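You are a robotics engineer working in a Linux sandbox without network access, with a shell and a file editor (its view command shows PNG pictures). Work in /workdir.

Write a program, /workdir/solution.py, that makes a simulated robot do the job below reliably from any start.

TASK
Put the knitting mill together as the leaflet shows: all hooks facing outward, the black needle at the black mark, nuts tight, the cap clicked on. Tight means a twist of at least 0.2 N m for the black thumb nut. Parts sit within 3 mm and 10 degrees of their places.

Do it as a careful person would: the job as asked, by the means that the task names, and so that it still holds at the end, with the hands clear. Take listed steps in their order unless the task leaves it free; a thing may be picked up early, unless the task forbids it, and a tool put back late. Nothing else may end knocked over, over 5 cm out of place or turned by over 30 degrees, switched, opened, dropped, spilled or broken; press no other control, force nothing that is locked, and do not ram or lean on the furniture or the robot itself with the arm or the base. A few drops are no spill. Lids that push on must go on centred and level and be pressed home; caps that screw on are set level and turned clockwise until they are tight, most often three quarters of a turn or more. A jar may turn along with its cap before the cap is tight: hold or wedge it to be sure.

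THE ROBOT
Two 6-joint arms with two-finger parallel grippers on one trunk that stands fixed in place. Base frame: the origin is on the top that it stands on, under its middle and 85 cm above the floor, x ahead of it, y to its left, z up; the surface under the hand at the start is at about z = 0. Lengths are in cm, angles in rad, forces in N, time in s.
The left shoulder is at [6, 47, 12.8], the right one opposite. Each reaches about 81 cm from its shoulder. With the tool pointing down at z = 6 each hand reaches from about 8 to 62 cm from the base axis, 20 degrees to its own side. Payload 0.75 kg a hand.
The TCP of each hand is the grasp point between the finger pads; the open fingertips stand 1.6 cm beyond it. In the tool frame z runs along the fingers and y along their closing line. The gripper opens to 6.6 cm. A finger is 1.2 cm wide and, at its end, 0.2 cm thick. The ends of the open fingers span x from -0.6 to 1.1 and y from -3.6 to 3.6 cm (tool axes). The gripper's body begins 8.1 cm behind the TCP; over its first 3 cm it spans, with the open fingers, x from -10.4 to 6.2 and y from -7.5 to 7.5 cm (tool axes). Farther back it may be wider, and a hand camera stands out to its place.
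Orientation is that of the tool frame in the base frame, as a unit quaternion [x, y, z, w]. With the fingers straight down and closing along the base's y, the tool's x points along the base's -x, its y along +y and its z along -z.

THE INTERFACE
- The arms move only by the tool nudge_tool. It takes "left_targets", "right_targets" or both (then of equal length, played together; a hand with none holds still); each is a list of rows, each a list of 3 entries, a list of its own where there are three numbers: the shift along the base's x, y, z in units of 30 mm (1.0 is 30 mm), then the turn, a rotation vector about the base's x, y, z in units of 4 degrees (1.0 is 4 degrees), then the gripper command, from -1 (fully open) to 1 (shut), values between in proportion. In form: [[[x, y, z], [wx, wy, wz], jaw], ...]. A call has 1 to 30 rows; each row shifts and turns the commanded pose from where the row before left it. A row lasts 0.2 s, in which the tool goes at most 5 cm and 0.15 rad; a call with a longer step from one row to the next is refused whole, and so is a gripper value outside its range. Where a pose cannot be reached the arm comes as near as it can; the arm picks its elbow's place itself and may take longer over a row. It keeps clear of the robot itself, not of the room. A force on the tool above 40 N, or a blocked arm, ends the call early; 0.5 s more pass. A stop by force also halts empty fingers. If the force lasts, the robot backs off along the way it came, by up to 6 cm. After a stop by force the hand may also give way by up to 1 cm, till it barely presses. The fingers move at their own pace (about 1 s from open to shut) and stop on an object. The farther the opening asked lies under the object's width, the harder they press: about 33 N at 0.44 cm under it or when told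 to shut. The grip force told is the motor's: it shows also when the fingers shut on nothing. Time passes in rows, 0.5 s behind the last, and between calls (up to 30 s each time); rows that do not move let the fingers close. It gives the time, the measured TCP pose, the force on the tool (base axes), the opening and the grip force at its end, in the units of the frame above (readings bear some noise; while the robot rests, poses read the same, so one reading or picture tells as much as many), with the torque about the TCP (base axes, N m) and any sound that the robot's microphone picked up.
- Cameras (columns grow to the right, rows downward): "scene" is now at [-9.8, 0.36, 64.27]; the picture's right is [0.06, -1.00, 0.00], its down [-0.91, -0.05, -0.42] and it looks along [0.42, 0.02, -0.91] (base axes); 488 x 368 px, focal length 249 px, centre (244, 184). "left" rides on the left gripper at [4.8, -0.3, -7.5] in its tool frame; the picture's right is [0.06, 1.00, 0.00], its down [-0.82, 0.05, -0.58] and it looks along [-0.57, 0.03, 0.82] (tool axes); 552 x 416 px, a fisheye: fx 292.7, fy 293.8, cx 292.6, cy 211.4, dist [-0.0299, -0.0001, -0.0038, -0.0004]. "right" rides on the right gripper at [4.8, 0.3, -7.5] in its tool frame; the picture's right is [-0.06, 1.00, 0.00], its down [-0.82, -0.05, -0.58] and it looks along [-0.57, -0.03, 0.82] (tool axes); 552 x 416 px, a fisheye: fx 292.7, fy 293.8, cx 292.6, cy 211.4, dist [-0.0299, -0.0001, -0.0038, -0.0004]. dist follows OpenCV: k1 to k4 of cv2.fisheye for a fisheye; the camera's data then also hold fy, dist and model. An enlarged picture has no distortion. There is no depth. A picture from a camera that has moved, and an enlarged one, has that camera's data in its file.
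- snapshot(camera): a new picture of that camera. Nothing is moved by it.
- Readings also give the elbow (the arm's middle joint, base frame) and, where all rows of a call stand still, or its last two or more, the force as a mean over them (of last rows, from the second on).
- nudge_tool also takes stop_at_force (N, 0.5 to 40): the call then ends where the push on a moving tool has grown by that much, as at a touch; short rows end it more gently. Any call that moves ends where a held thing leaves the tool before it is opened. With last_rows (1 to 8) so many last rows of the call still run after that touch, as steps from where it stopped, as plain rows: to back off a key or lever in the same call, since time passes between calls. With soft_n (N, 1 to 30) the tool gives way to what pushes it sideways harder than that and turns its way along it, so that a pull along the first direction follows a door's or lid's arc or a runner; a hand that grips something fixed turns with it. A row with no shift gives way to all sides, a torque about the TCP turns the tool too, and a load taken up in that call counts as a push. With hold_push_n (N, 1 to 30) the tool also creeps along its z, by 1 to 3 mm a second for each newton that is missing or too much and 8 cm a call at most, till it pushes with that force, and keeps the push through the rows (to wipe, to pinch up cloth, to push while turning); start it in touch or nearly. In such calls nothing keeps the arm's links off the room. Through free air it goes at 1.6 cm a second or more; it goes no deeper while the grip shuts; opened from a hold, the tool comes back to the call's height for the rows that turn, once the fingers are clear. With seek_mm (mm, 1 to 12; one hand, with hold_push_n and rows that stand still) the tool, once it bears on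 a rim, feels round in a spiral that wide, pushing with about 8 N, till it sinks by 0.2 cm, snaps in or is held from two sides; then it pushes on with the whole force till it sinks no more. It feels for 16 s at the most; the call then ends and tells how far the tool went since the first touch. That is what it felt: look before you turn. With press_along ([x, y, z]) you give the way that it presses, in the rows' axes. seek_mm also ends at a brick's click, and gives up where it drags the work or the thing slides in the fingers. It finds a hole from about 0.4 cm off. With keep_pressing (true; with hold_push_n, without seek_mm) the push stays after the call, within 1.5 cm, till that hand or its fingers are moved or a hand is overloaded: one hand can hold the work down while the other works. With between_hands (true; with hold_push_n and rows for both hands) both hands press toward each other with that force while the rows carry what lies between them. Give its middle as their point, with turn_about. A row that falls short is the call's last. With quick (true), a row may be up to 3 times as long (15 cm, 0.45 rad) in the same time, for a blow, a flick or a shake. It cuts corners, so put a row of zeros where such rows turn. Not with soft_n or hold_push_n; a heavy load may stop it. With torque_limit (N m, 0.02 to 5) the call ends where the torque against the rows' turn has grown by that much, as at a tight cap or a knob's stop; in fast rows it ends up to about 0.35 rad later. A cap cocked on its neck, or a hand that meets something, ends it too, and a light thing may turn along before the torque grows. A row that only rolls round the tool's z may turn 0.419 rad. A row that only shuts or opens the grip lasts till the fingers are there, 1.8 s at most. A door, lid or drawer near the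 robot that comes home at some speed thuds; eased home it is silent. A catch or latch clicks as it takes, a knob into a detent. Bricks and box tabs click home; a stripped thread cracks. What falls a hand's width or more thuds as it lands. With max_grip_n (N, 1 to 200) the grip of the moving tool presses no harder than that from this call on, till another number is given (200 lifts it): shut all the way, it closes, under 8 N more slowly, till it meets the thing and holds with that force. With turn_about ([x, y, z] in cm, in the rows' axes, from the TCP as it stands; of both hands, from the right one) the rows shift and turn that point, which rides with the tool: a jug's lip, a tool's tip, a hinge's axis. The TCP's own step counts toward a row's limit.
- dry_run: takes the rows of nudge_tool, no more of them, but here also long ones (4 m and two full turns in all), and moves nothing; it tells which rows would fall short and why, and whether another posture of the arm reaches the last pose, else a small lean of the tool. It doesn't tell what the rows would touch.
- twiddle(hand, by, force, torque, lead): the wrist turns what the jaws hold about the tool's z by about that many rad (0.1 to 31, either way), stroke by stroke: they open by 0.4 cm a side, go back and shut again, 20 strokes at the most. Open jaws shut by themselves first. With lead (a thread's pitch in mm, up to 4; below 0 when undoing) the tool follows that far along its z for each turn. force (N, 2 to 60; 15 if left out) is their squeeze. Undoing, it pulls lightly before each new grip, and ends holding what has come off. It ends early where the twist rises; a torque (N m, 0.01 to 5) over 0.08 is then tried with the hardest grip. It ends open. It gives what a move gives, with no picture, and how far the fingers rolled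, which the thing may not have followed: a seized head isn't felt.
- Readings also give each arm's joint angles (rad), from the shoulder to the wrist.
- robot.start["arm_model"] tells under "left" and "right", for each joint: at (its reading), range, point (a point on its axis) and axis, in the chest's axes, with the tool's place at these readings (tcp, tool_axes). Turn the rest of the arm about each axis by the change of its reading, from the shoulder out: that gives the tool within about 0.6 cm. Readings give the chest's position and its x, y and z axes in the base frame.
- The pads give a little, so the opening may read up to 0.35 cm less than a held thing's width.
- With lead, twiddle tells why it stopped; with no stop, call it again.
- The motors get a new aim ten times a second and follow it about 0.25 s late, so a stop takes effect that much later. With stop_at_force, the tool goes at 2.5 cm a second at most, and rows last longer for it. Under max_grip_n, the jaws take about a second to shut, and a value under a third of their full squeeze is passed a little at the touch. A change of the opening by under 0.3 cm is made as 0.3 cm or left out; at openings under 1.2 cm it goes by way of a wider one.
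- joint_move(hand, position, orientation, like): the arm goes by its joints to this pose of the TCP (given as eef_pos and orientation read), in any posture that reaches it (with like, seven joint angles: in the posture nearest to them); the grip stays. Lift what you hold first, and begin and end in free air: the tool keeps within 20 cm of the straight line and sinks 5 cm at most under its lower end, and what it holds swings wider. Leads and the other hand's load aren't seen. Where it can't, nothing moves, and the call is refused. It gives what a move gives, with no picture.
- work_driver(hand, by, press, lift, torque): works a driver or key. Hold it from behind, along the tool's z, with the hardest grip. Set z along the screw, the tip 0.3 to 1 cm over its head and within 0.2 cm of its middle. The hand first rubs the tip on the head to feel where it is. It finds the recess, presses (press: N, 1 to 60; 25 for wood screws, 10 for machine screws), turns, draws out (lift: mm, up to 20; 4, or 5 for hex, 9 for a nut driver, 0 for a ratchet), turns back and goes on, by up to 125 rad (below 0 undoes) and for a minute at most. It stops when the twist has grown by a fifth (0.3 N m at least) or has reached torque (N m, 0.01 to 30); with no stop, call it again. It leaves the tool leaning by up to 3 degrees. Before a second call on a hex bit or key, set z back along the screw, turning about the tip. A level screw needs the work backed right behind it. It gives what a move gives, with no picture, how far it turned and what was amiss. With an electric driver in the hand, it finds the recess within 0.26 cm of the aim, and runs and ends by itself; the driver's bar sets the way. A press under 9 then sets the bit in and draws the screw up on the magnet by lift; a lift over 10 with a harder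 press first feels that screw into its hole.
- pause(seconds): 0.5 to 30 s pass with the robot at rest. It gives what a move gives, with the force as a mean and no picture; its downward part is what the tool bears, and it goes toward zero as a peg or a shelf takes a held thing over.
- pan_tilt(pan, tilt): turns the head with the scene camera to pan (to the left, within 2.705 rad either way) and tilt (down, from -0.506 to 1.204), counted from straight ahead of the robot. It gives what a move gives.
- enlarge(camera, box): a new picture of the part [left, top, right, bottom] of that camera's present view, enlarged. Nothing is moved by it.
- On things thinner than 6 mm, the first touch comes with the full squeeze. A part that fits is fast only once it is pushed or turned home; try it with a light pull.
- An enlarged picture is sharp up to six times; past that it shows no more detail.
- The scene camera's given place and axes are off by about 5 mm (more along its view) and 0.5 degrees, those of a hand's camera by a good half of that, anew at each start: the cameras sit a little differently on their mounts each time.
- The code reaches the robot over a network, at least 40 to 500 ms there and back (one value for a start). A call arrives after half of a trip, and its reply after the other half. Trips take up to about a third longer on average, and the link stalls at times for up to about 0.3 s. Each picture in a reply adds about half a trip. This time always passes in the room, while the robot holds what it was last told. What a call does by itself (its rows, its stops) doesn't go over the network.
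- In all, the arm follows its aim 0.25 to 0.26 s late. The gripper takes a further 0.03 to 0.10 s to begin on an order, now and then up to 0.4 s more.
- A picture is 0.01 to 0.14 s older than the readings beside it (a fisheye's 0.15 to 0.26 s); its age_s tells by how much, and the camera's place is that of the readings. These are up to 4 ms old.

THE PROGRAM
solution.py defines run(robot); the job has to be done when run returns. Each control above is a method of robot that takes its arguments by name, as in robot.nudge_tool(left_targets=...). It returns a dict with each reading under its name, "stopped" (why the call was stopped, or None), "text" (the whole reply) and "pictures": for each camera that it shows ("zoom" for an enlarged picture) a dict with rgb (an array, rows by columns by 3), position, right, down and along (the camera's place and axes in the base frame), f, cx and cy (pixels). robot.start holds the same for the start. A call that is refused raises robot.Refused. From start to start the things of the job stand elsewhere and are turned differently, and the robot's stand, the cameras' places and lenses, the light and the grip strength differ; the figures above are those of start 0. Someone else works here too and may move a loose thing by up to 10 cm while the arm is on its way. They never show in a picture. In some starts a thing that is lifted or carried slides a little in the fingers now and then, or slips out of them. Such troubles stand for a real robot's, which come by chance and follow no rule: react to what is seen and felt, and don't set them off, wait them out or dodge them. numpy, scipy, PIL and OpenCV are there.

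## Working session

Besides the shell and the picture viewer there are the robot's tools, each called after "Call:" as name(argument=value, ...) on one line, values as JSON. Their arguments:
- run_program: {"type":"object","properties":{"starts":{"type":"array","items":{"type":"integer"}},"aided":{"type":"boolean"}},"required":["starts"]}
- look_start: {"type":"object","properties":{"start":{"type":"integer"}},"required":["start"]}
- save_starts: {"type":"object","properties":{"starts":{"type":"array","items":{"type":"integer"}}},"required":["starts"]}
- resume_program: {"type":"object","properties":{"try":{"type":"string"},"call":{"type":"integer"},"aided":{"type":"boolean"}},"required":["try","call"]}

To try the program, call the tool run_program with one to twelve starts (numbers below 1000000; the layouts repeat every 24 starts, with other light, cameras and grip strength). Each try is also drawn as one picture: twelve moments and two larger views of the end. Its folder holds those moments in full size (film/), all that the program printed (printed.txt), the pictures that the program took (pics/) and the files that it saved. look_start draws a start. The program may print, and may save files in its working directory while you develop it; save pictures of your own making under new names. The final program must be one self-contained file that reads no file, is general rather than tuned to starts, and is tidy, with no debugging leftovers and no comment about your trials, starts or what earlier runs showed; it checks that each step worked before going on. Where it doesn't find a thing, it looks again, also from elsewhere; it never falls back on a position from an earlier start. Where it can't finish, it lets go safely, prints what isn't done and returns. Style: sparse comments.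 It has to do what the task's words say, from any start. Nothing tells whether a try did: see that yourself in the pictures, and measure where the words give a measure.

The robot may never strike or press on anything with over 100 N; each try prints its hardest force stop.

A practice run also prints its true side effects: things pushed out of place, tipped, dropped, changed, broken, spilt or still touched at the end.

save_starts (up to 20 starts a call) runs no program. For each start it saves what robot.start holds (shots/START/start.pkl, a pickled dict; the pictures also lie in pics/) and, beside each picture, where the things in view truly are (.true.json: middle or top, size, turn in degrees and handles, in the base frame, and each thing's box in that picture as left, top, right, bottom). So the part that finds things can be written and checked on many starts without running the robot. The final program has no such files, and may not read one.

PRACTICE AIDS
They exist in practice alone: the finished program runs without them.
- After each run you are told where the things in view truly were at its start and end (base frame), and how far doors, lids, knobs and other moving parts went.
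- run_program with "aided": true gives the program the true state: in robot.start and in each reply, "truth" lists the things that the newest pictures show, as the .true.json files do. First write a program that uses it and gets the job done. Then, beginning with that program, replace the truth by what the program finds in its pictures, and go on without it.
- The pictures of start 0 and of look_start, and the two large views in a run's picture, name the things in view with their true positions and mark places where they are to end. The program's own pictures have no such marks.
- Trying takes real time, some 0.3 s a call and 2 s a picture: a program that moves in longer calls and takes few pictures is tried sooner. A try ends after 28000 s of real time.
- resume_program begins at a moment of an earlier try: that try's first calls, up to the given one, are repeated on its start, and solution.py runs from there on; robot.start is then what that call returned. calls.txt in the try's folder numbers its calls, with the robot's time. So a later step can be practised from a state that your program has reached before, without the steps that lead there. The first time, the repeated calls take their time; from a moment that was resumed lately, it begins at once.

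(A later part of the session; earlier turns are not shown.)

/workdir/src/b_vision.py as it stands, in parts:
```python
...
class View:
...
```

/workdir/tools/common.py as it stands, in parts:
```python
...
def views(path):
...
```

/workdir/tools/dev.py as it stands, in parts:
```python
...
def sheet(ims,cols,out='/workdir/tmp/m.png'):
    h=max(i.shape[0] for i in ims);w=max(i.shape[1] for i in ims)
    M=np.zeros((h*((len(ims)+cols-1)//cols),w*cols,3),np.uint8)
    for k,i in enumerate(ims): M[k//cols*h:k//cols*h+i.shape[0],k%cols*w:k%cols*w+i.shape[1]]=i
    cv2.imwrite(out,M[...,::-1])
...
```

```bash
cd /workdir; sed 's/  */ /g' runs/009_start0/printed.txt | head -62; cat >> tools/dev.py <<'EOF'
def load(run):
    S,extra=pickle.load(open(glob.glob(f'/workdir/runs/{run}*/views.pkl')[0],'rb'));out=[]
    for d in S:
        v=View.__new__(View);v.__dict__.update(d);v.rgb=d['rgb'].astype(np.float32)/255;out.append(v)
    return out,extra
def raw(v,scale=1,text=None):
    im=cv2.resize((v.rgb*255).astype(np.uint8),None,fx=scale,fy=scale,interpolation=cv2.INTER_CUBIC)
    if text is not None: cv2.putText(im,str(text),(4,16),0,.55,(255,0,0),2)
    return im
EOF
python3 - <<'EOF'
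exec(open('/workdir/tools/dev.py').read())
V,ex=load('009')
sheet([raw(v,.72,i) for i,v in enumerate(V) if v.side=='left' and v.tag in('mill','fingerzoom')],4)
EOF
```

```text
left 9.1 [24. 12. 24.] miss mm/deg [-1.2 -0.5 -6.9 0.73 1.54 -0.16] None
left 10.7 [24. 7. 21.] miss mm/deg [ 0.9 1.4 -0.2 -0. -0.49 0.4 ] None
 cal share 0.54 n 375 bloom 0.03 pre-err mm/deg [-17.25 4.22 -2.79 0.18 3.76 -1.02]
left 15.4 [22. 4. 18.] miss mm/deg [ 0.27 -2.44 -11.6 1.58 -0.55 0.03] None
 cal share 0.51 n 419 bloom 0.31 pre-err mm/deg [ 2.64 -0.35 0.27 -0.47 0.42 0.25]
left 23.8 [27. 4. 17.] miss mm/deg [ 1.66 1.61 -1.12 0.71 0.94 0.27] None
 cal share 0.51 n 400 bloom 0.13 pre-err mm/deg [ 0.26 0.5 -0.38 0.4 -0.57 0.03]
left 34.1 [20. 2. 14.] miss mm/deg [ 0.08 0.96 -1.98 0.57 -0.97 -0.33] None
 cal share 0.44 n 323 bloom 0.28 pre-err mm/deg [-1.17 1.24 -1.31 0.18 0.39 0.08]
left 40.9 [24. 6. 15.] miss mm/deg [-2.73 -3.99 -0. -1.32 0.99 0.11] None
 cal share 0.46 n 392 bloom 0.13 pre-err mm/deg [ 0.69 -0.21 0.44 -0.06 -0.32 -0.1 ]
left 44.2 [14. 24. 17.] miss mm/deg [-0.38 0.26 4.2 -0.23 -0.52 -0.4 ] None
 cal share 0.63 n 204 bloom 0.44 pre-err mm/deg [-1.16 -0.33 1.16 0.29 0.36 0.03]
left 51.2 [34. 22. 15.] miss mm/deg [ 0.33 4.5 -0.64 1.19 -0.4 0.16] None
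 cal share 0.60 n 199 bloom 0.41 pre-err mm/deg [ 2.02 -0.69 3.47 -0.23 -0.13 0.1 ]
left 60.6 [12. 12. 16.] miss mm/deg [-1.66 -0.84 -2.64 0.14 0.52 0.16] None
 cal share 0.52 n 250 bloom 0.48 pre-err mm/deg [-0.73 0.77 -0.61 -0.02 0.27 -0.16]
left 63.5 [10. 31. 15.] miss mm/deg [-3.26 -3.17 1.21 -1.14 0.6 -0.24] None
 cal share 0.57 n 142 bloom 0.41 pre-err mm/deg [-0.52 0.18 -0.91 0.34 0.25 0.21]
[ 0.88 -0.09 -0.45 -3.49 -0.45 1.64] [ 0. -0.01 -0.08 0.24 0.01 0. ] [-0.54 -0.47 -0.32 0.33 0.1 -0.16] [-0.05 -0.56 -0.05]
left 69.2 [40. 20. 16.] miss mm/deg [ 0.88 4.27 0.96 0.37 -0.05 0.07] None
6.6 6.6
4.5 4.5
2.5 2.5
1.0 1.0
0 0.0
left 86.3 [22. 4. 16.] miss mm/deg [ 1.45 0.4 0.01 -0.07 -0.56 -0.15] None
left 87.7 [22. 4. 16.] miss mm/deg [ 0.06 0.21 0.37 0.28 -0.34 -0.13] None
 cal share 0.48 n 407 bloom 0.25 pre-err mm/deg [ 0.64 0.29 -0.45 -0.03 -0.28 0.1 ]
left 90.0 [22. 4. 18.5] miss mm/deg [-1.3 -1.15 -2.41 0.16 0.13 -0.01] None
left 94.8 [24. 8. 15.] miss mm/deg [ 0.46 0.27 -0.96 0.19 1.05 0.4 ] None
left 96.2 [24. 8. 14.] miss mm/deg [1.56 1.2 2. 0.08 0.17 0.06] None
 cal share 0.50 n 390 bloom 0.20 pre-err mm/deg [ 0.72 0.45 0.86 0.1 -0.45 -0. ]
left 98.9 [24. 8. 16.5] miss mm/deg [-0.09 -0.26 -1.3 0. 0.09 -0.19] None
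left 102.5 [27. 6. 15.] miss mm/deg [-0.16 0.09 2.88 0.46 -0.05 0.17] None
left 103.8 [27. 6. 15.] miss mm/deg [-1.35 0.59 -1.74 0.36 0.4 -0.1 ] None
 cal share 0.50 n 392 bloom 0.21 pre-err mm/deg [ 0.7 0.3 0.34 0.39 -0.25 0.03]
left 106.4 [27. 6. 17.5] miss mm/deg [ 0.26 -0.67 0.82 0.09 -0. -0.17] None
left 112.4 [16. 14. 15.] miss mm/deg [-1.08 1.23 -1.04 -0.66 -0.12 -0.07] None
left 113.9 [16. 14. 10.] miss mm/deg [-0.56 0.71 -1.7 -0.05 -0. -0.11] None
 cal share 0.49 n 229 bloom 0.46 pre-err mm/deg [ 0.15 0.84 -0.46 -0.08 0.26 -0.19]
left 116.5 [16. 14. 12.5] miss mm/deg [-1.09 0.16 0.31 0.03 0.22 -0.36] None
left 123.3 [36. 13. 15.] miss mm/deg [ 3.17 2.66 2.03 0.62 -0.15 0.24] None
left 125.0 [36. 13. 9.] miss mm/deg [ 1.96 0.68 -0. -0.14 -0.22 -0.1 ] None
 cal share 0.53 n 230 bloom 0.44 pre-err mm/deg [ 0.62 0.86 2.07 -0.06 0.09 -0.12]
left 127.4 [36. 13. 11.5] miss mm/deg [-0.54 -0.13 -1.8 0.02 0.1 0.21] None
[ 0.81 -0.1 -0.57 -3.44 -0.35 1.57] [ 0. -0.01 -0.07 0.32 0.03 0. ] [-0.59 -0.48 -0.32 0.33 0.1 -0.09] [-0.07 -0.56 -0.04]
lag [-0.1 0.13 -1.16 0.03 -0. -0. ] [[ 0. -2.69 -5.19 -5.39 6.45 0. ]
 [ 0.68 16.19 7.76 2.84 2.59 1.52]
 [ 0. 0.38 0.4 0. 0. 0. ]
 [-2.38 -8.96 10.45 16.55 -6.71 -5.98]]
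left 133.3 [26. 32. 25.] miss mm/deg [-2.4 0.27 -1.27 0.01 -1.39 -0.75] None
right 137.7 [ 24. -12. 24.] miss mm/deg [-1.8 -0.1 -2.8 0.65 0.32 0.16] None
right 139.2 [24. -7. 21.] miss mm/deg [ 2.1 -0.5 0.5 -0.24 -0.24 -0.08] None
 cal share 0.50 n 347 bloom 0.11 pre-err mm/deg [-1.5 6.02 -0.94 1.16 -0.2 0.45]
right 144.2 [22. -4. 18.] miss mm/deg [-3.24 -1.8 -5.67 -1.84 -0.3 -0.11] None
 cal share 0.45 n 357 bloom 0.12 pre-err mm/deg [-0.16 0.83 -0.6 0.03 0.57 0.07]
right 152.5 [27. -4. 17.] miss mm/deg [ 1.97 -2.76 1.7 -0.24 1.3 0.13] None
 cal share 0.47 n 363 bloom 0.18 pre-err mm/deg [-0.26 -0.32 -0.35 -0.47 -0.33 0.01]
right 162.9 [20. -2. 14.] miss mm/deg [ 1.12 -3.39 -4.42 -1.26 -1.29 0.3 ] None
 cal share 0.47 n 340 bloom 0.19 pre-err mm/deg [-2.13 0.39 -0.35 -0.18 0.34 0.07]
right 169.7 [24. -6. 15.] miss mm/deg [-3.58 3.65 3.92 1.93 0.63 -0.19] None
```

View /workdir/tmp/m.png

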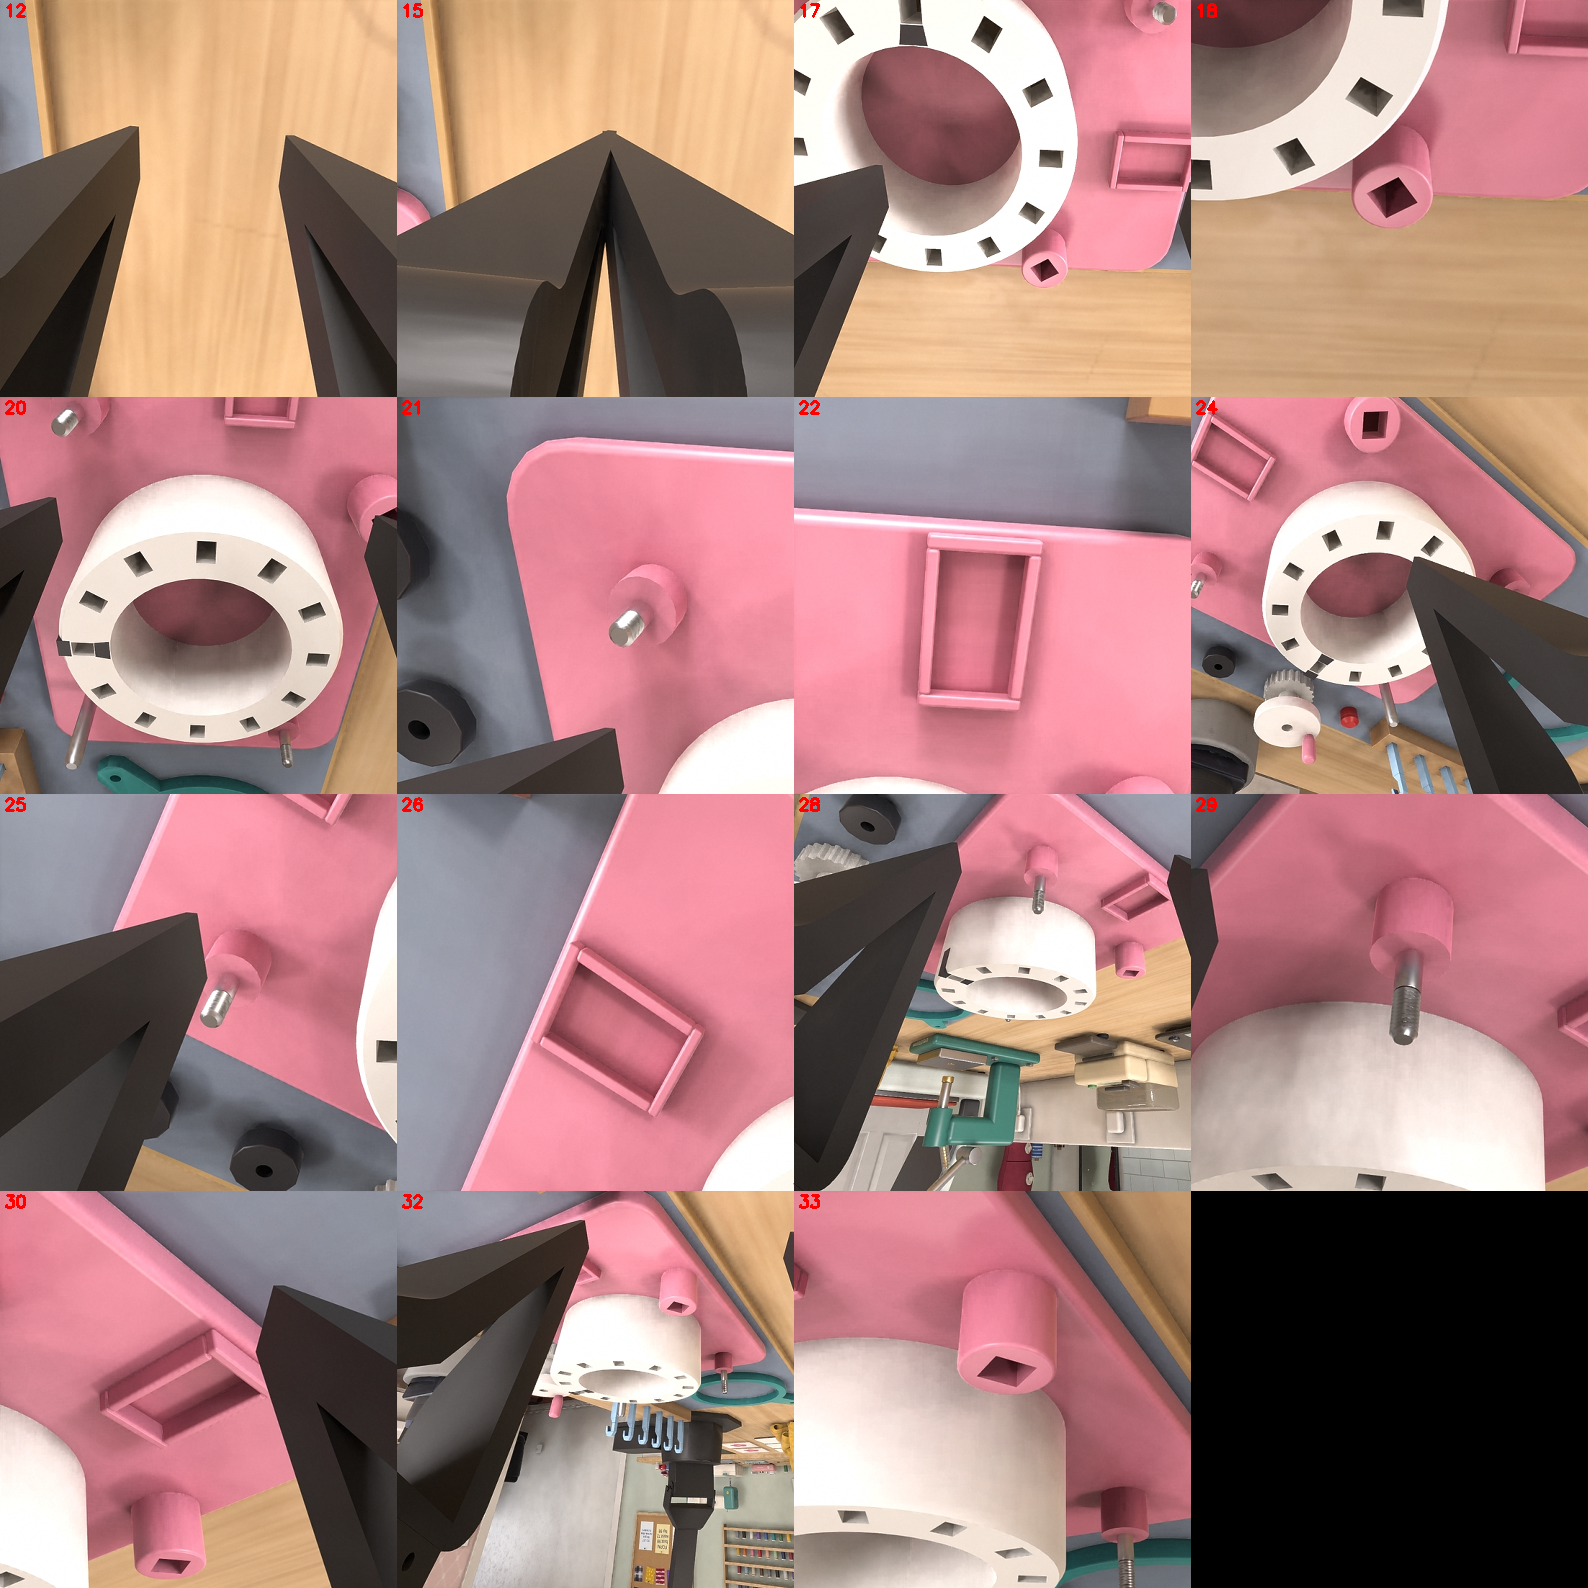

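```bash
cd /workdir && ls -la . src exp tools runs && wc -l src/*.py && cat src/a_geom.py src/b_vision.py
```

```text
.:
total 72
drwxr-xr-x 10 agent agent  4096 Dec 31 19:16 .
drwxr-xr-x 22 root  root   4096 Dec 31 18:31 ..
drwxr-xr-x  2 agent agent  4096 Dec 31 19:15 exp
drwxr-xr-x  2 agent agent  4096 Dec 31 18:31 pics
drwxr-xr-x 10 agent agent  4096 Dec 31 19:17 runs
drwxr-xr-x 22 agent agent  4096 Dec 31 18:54 shots
-rw-r--r--  1 agent agent 30571 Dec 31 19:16 solution.py
drwxr-xr-x  2 agent agent  4096 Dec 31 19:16 src
drwxr-xr-x  3 agent agent  4096 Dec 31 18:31 start0
drwxr-xr-x  3 agent agent  4096 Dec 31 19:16 tmp
drwxr-xr-x  2 agent agent  4096 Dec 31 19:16 tools

exp:
total 20
drwxr-xr-x  2 agent agent 4096 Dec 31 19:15 .
drwxr-xr-x 10 agent agent 4096 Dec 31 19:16 ..
-rw-r--r--  1 agent agent 1774 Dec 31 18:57 base.py
-rw-r--r--  1 agent agent 1319 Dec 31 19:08 kin0.py
-rw-r--r--  1 agent agent  419 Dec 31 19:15 log.py

runs:
total 40
drwxr-xr-x 10 agent agent 4096 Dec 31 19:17 .
drwxr-xr-x 10 agent agent 4096 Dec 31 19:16 ..
drwxr-xr-x  3 agent agent 4096 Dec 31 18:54 002_start1
drwxr-xr-x  4 agent agent 4096 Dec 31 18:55 003_start0
drwxr-xr-x  4 agent agent 4096 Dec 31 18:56 004_start0
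drwxr-xr-x  4 agent agent 4096 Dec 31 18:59 005_start0
drwxr-xr-x  4 agent agent 4096 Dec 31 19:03 006_start0
drwxr-xr-x  4 agent agent 4096 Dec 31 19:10 007_start0
drwxr-xr-x  4 agent agent 4096 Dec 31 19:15 008_start0
drwxr-xr-x  4 agent agent 4096 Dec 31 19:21 009_start0

src:
total 44
drwxr-xr-x  2 agent agent  4096 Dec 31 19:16 .
drwxr-xr-x 10 agent agent  4096 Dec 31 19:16 ..
-rw-r--r--  1 agent agent  1773 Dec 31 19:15 a_geom.py
-rw-r--r--  1 agent agent 11371 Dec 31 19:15 b_vision.py
-rw-r--r--  1 agent agent  1237 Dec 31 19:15 c_kit.py
-rw-r--r--  1 agent agent 10964 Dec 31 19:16 d_arm.py
-rw-r--r--  1 agent agent  2373 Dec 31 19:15 e_find.py

tools:
total 52
drwxr-xr-x  2 agent agent 4096 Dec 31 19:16 .
drwxr-xr-x 10 agent agent 4096 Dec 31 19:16 ..
-rw-r--r--  1 agent agent 1862 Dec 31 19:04 common.py
-rw-r--r--  1 agent agent 4700 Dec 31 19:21 dev.py
-rw-r--r--  1 agent agent 1547 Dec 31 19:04 g1.py
-rw-r--r--  1 agent agent 2618 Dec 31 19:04 g2.py
-rw-r--r--  1 agent agent  959 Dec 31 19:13 g3.py
-rw-r--r--  1 agent agent 1671 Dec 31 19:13 g4.py
-rw-r--r--  1 agent agent 1819 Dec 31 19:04 kin.py
-rw-r--r--  1 agent agent 1573 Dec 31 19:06 lag.py
-rw-r--r--  1 agent agent 1838 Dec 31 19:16 mock.py
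-rw-r--r--  1 agent agent  683 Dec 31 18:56 mont.py
   92 src/a_geom.py
  236 src/b_vision.py
   35 src/c_kit.py
  226 src/d_arm.py
   51 src/e_find.py
  640 total
"""Assembles the knitting mill. Lengths are in cm, poses are 4 x 4 matrices."""
import cv2
import numpy as np
from scipy import ndimage
from scipy.optimize import least_squares
from scipy.spatial import ConvexHull
from scipy.spatial.transform import Rotation

X, Y, Z = np.eye(3)
DEG = np.pi / 180
DOWN = np.diag([-1.0, 1.0, -1.0])


class Trouble(Exception):
    pass


def unit(v):
    return v / (np.linalg.norm(v, axis=-1, keepdims=True) + 1e-12)


def norm(v):
    return float(np.linalg.norm(v))


def wrap(a, period=2 * np.pi):
    return (a + period / 2) % period - period / 2


def rot(w):
    a = norm(w)
    if a < 1e-12:
        return np.eye(3)
    x, y, z = np.asarray(w) / a
    k = np.array([[0, -z, y], [z, 0, -x], [-y, x, 0]])
    return np.eye(3) + np.sin(a) * k + (1 - np.cos(a)) * k @ k


def rotvec(R):
    return Rotation.from_matrix(R).as_rotvec()


def pose(p=(0, 0, 0), R=None):
    T = np.eye(4)
    T[:3, 3] = p
    if R is not None:
        T[:3, :3] = R
    return T


def inv(T):
    return pose(-T[:3, :3].T @ T[:3, 3], T[:3, :3].T)


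def put(T, P):
    return np.asarray(P, float) @ T[:3, :3].T + T[:3, 3]


def spin(a):
    return pose(R=rot(Z * a))


def heading(v):
    return float(np.arctan2(v[1], v[0]))


def radial(a):
    return np.stack([np.cos(a), np.sin(a), 0 * a], -1)


def gap(A, B):
    """Shift and turn, in the outer axes, that lead from pose A to pose B."""
    return np.r_[B[:3, 3] - A[:3, 3], rotvec(B[:3, :3] @ A[:3, :3].T)]


def moved(T, d):
    d = np.r_[d, np.zeros(6 - len(d))]
    return pose(T[:3, 3] + d[:3], rot(d[3:]) @ T[:3, :3])


def raised(T, dz):
    return moved(T, Z * dz)


def at_height(T, z):
    return raised(T, z - T[2, 3])


def tilt(T):
    return float(np.arccos(np.clip(T[2, 2], -1, 1)))


# ---------------------------------------------------------------- vision

# hue and its tolerance in degrees, least saturation
HUES = {"pink": (343, 22, 0.12), "red": (0, 14, 0.5), "orange": (21, 11, 0.52),
        "yellow": (48, 10, 0.42), "green": (108, 34, 0.22), "teal": (173, 19, 0.3),
        "blue": (207, 28, 0.09), "wood": (32, 12, 0.2)}
BLOOM = 0.4  # pixels by which the brighter side spreads over an edge, per unit of contrast


def ramp(v, low, high):
    return np.clip((v - low) / (high - low), 0, 1)


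def likeness(colour, rgb):
    """How much each pixel looks like the colour, from 0 to 1."""
    h, s, v = np.moveaxis(cv2.cvtColor(rgb.astype(np.float32), cv2.COLOR_RGB2HSV), -1, 0)
    if colour == "white":
        return ramp(v, 0.45, 0.7) * ramp(s, 0.24, 0.12)
    if colour == "black":
        return ramp(v, 0.52, 0.32) * ramp(s * v, 0.16, 0.08)
    hue, width, least = HUES[colour]
    return (ramp(abs(wrap(h - hue, 360)), 1.3 * width, 0.8 * width)
            * ramp(s, 0.75 * least, 1.2 * least) * ramp(v, 0.08, 0.18))


class View:
    def __init__(self, picture):
        self.rgb = np.asarray(picture["rgb"], np.float32) / 255
        axes = np.array([picture["right"], picture["down"], picture["along"]], float).T
        self.T = pose(picture["position"], Rotation.from_matrix(axes).as_matrix())
        self.f = np.array([picture["f"], picture.get("fy", picture["f"])], float)
        self.c = np.array([picture["cx"], picture["cy"]], float) - 0.5
        self.dist = picture["dist"] if picture.get("model") == "fisheye" else None
        self.size = np.array(self.rgb.shape[1::-1])

    def stretch(self, angle):
        return 1 + sum(k * angle ** (2 * i + 2) for i, k in enumerate(self.dist))

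    def project(self, P):
        Q = put(inv(self.T), P)
        if self.dist is None:
            return Q[..., :2] / np.maximum(Q[..., 2:], 1e-3) * self.f + self.c
        angle = np.minimum(np.arccos(np.clip(unit(Q)[..., 2:], -1, 1)), 1.5)
        return unit(Q[..., :2]) * angle * self.stretch(angle) * self.f + self.c

    def rays(self, uv):
        m = (np.asarray(uv, float) - self.c) / self.f
        if self.dist is None:
            d = np.concatenate([m, np.ones_like(m[..., :1])], -1)
        else:
            angle = r = np.linalg.norm(m, axis=-1, keepdims=True)
            for _ in range(6):
                angle = r / self.stretch(angle)
            d = np.concatenate([unit(m) * np.sin(angle), np.cos(angle)], -1)
        return unit(d @ self.T[:3, :3].T)

    def on_plane(self, uv, z):
        d = self.rays(uv)
        return self.T[:3, 3] + d * (z - self.T[2, 3]) / np.minimum(d[..., 2:], -1e-3)

    def shows(self, uv, margin=3):
        inside = ((uv > margin) & (uv < self.size - 1 - margin)).all(-1)
        if self.dist is not None:
            inside &= np.linalg.norm((uv - self.c) / self.f, axis=-1) < 0.93
        return inside

    def sample(self, uv):
        uv = uv.astype(np.float32)
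        return cv2.remap(self.rgb, uv[..., 0], uv[..., 1], cv2.INTER_CUBIC,
                         borderMode=cv2.BORDER_REPLICATE).clip(0, 1)


class Solid:
    """A convex body less some convex holes, with points strewn along its edges."""

    def __init__(self, corners, colour, holes=(), step=0.15, traced=True):
        self.corners = corners = np.asarray(corners, float)
        self.colour, self.holes, self.traced = colour, holes, traced
        hull = ConvexHull(corners)
        self.planes = np.unique(hull.equations.round(5), axis=0)
        self.middle = (corners.min(0) + corners.max(0)) / 2
        self.radius = np.linalg.norm(corners - self.middle, axis=1).max()
        rows = []
        for i, others in enumerate(hull.neighbors):
            for k, j in enumerate(others):
                n, m = hull.equations[i, :3], hull.equations[j, :3]
                if j > i and n @ m < 0.9999:
                    a, b = corners[np.delete(hull.simplices[i], k)]
                    count = max(1, round(norm(b - a) / step))
                    rows += [(a + (b - a) * (t + 0.5) / count, (b - a) / count, n, m)
                             for t in range(count)]
        self.edges = np.array(rows)
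        rims = [h.edges[abs(self.depth(h.edges[:, 0])) < 2e-3] for h in holes if h.traced]
        self.rims = np.concatenate(rims) if rims else self.edges[:0]

    def depth(self, P):
        return -(P @ self.planes[:, :3].T + self.planes[:, 3]).max(-1)

    def span(self, eye, rays):
        slope = rays @ self.planes[:, :3].T
        slope[abs(slope) < 1e-9] = 1e-9
        t = -(self.planes[:, :3] @ eye + self.planes[:, 3]) / slope
        return np.where(slope < 0, t, -1e9).max(1), np.where(slope > 0, t, 1e9).min(1)

    def hit(self, eye, rays):
        enter, leave = self.span(eye, rays)
        colours = np.full(len(rays), self.colour, object)
        for hole in self.holes:
            a, b = hole.span(eye, rays)
            through = (a < enter + 0.01) & (b > enter) & (b > a)
            enter = np.where(through, b, enter)
            colours[through] = hole.colour
        return np.where((enter < leave - 0.01) & (enter > 0), enter, np.inf), colours

    def outline(self, eye):
        to_eye = eye - self.edges[:, 0]
        front = (self.edges[:, 2:] * to_eye[:, None]).sum(-1) > 0
        return np.concatenate([self.edges[front[:, 0] != front[:, 1]], self.rims])[:, :2]


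def cast(things, eye, rays):
    """Distance and colour of what each ray meets first among (solids, pose) pairs."""
    depth = np.full(len(rays), np.inf)
    colours = np.full(len(rays), "", object)
    for solids, T in things:
        e, d = put(inv(T), eye), rays @ T[:3, :3]
        for solid in solids:
            v = solid.middle - e
            near = np.flatnonzero(v @ v - (d @ v) ** 2 < solid.radius ** 2)
            if len(near):
                t, c = solid.hit(e, d[near])
                first = t < depth[near]
                depth[near[first]], colours[near[first]] = t[first], c[first]
    return depth, colours


def contour(view, shape, T, others):
    """Outline points of the shape that the view should show, with the colours beside them."""
    eye = view.T[:3, 3]
    parts = [(s.outline(put(inv(T), eye)), s.colour) for s in shape if s.traced]
    edges = np.concatenate([e for e, _ in parts])
    own = np.concatenate([np.full(len(e), c, object) for e, c in parts])
    P, run = put(T, edges[:, 0]), edges[:, 1] @ T[:3, :3].T
    uv = view.project(P)
    length = np.linalg.norm(view.project(P + run) - uv, axis=1)
    keep = view.shows(uv) & (np.diff(np.floor(np.cumsum(length) / 2.5), prepend=0) > 0)
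    local, P, run, own = edges[keep, 0], P[keep], run[keep], own[keep]
    distance = np.linalg.norm(P - eye, axis=1)
    ray = unit(P - eye)
    side = unit(np.cross(ray, run)) * 1.3 / view.f[0]
    depth, colours = cast([(shape, T)] + list(others), eye,
                          unit(np.concatenate([ray, ray + side, ray - side])))
    (_, plus, minus), depth = colours.reshape(3, -1), depth.reshape(3, -1)
    keep = (depth[0] > distance - 0.12) & ((plus == own) != (minus == own))
    keep &= np.where(plus == own, depth[2], depth[1]) > distance - 0.5
    side[plus == own] *= -1
    uv = view.project(P)
    tangent = unit(view.project(P + 0.1 * run) - uv)
    normal = tangent[:, ::-1] * [1, -1]
    normal *= np.sign(((view.project(P + side * distance[:, None]) - uv) * normal).sum(1))[:, None]
    beyond = np.where(plus == own, minus, plus)
    return local[keep], uv[keep], normal[keep], own[keep], beyond[keep]


def find_edges(view, uv, normal, own, beyond, reach):
    """The best colour edge along each normal: its offset in pixels, weight and contrast."""
    steps = np.arange(-reach - 2.5, reach + 2.6, 0.5)
    line = uv[:, None] + normal[:, None] * steps[:, None]
    aside = normal[:, None, ::-1] * [1, -1]
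    rgb = sum(view.sample(line + k * aside) for k in (-0.8, 0, 0.8)) / 3
    slope = np.linalg.norm(ndimage.gaussian_filter1d(rgb, 1.3, 1, order=1), axis=2)
    like = np.zeros(slope.shape)
    for colour in set(own):
        like[own == colour] = likeness(colour, rgb[own == colour])
    dark = beyond == "hole"
    light = rgb[dark].mean(2)
    like[dark] = ramp(light / (light.max(1, keepdims=True) + 1e-3), 0.45, 0.9)
    fall = np.maximum(like[:, 1:-9] - like[:, 9:-1], like[:, 3:-7] - like[:, 7:-3]).clip(0, 1)
    left, mid, right = slope[:, 4:-6], slope[:, 5:-5], slope[:, 6:-4]
    weight = ramp(fall, 0.1, 0.5) * ramp(mid, 0.008, 0.03) * ((mid >= left) & (mid > right))
    best = (weight * np.sqrt(mid) * np.exp(-(steps[5:-5] / reach) ** 2)).argmax(1)
    light = np.log(rgb.mean(2) + 0.05)
    a, b, c, w, contrast = (v[np.arange(len(uv)), best]
                            for v in (left, mid, right, weight, light[:, 1:-9] - light[:, 9:-1]))
    return steps[5:-5][best] + 0.25 * (a - c) / np.minimum(a - 2 * b + c, -1e-6), w, contrast


def spread(shift, turn, axes=None):
    """Information matrix of a pose that is known to these cm and degrees along the axes."""
    sigma = np.r_[np.ones(3) * shift, np.ones(3) * turn * DEG]
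    B = np.kron(np.eye(2), np.eye(3) if axes is None else axes[:3, :3])
    return B @ np.diag(sigma ** -2.0) @ B.T


class Fit:
    """The pose that lays a shape's outline on the edges in some views."""

    def __init__(self, views, shape, guess, prior, others=(), reaches=(7, 4, 2.5, 2), start=None):
        self.T = guess if start is None else start
        self.info, self.share, self.count, self.bloom = np.zeros((6, 6)), 0.0, 0.0, BLOOM
        for reach in reaches:
            found = []
            for view in views:
                local, uv, normal, own, beyond = contour(view, shape, self.T, view.hands + list(others))
                if len(uv):
                    offset, weight, contrast = find_edges(view, uv, normal, own, beyond, reach)
                    found.append((view, local, uv + normal * offset[:, None], normal, weight, contrast))
            if not found:
                return
            self.settle(found, guess, prior, reach)
        self.found = found

    def settle(self, found, guess, prior, reach):
        weight, contrast = (np.concatenate([f[k] for f in found]) for k in (4, 5))
        for scale in np.maximum(reach * np.array([1.0, 0.6, 0.4, 0.3]), 0.7):
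            J, miss = [], []
            for view, local, target, normal, _, _ in found:
                P = put(self.T, local)
                uv = view.project(P)
                g = np.stack([((view.project(P + 1e-3 * e) - uv) * normal).sum(1) for e in (X, Y, Z)], 1)
                J.append(1e3 * np.c_[g, np.cross(P - self.T[:3, 3], g)])
                miss.append(((target - uv) * normal).sum(1))
            J, miss = np.c_[np.concatenate(J), contrast], np.concatenate(miss) - self.bloom * contrast
            w = weight / (1 + (miss / scale) ** 2) ** 2
            trust = w / (0.6 + 0.12 * reach) ** 2
            H = J.T @ (J * trust[:, None])
            H[6, 6] += 25
            self.info = H[:6, :6] - np.outer(H[6, :6], H[6, :6]) / H[6, 6]
            H[:6, :6] += prior
            pull = J.T @ (miss * trust) + np.r_[prior @ gap(self.T, guess), 25 * (BLOOM - self.bloom)]
            step = np.linalg.solve(H, pull)
            self.T, self.bloom = moved(self.T, step[:6]), self.bloom + step[6]
        self.count = float(w.sum())
        self.share = self.count / len(w)
```

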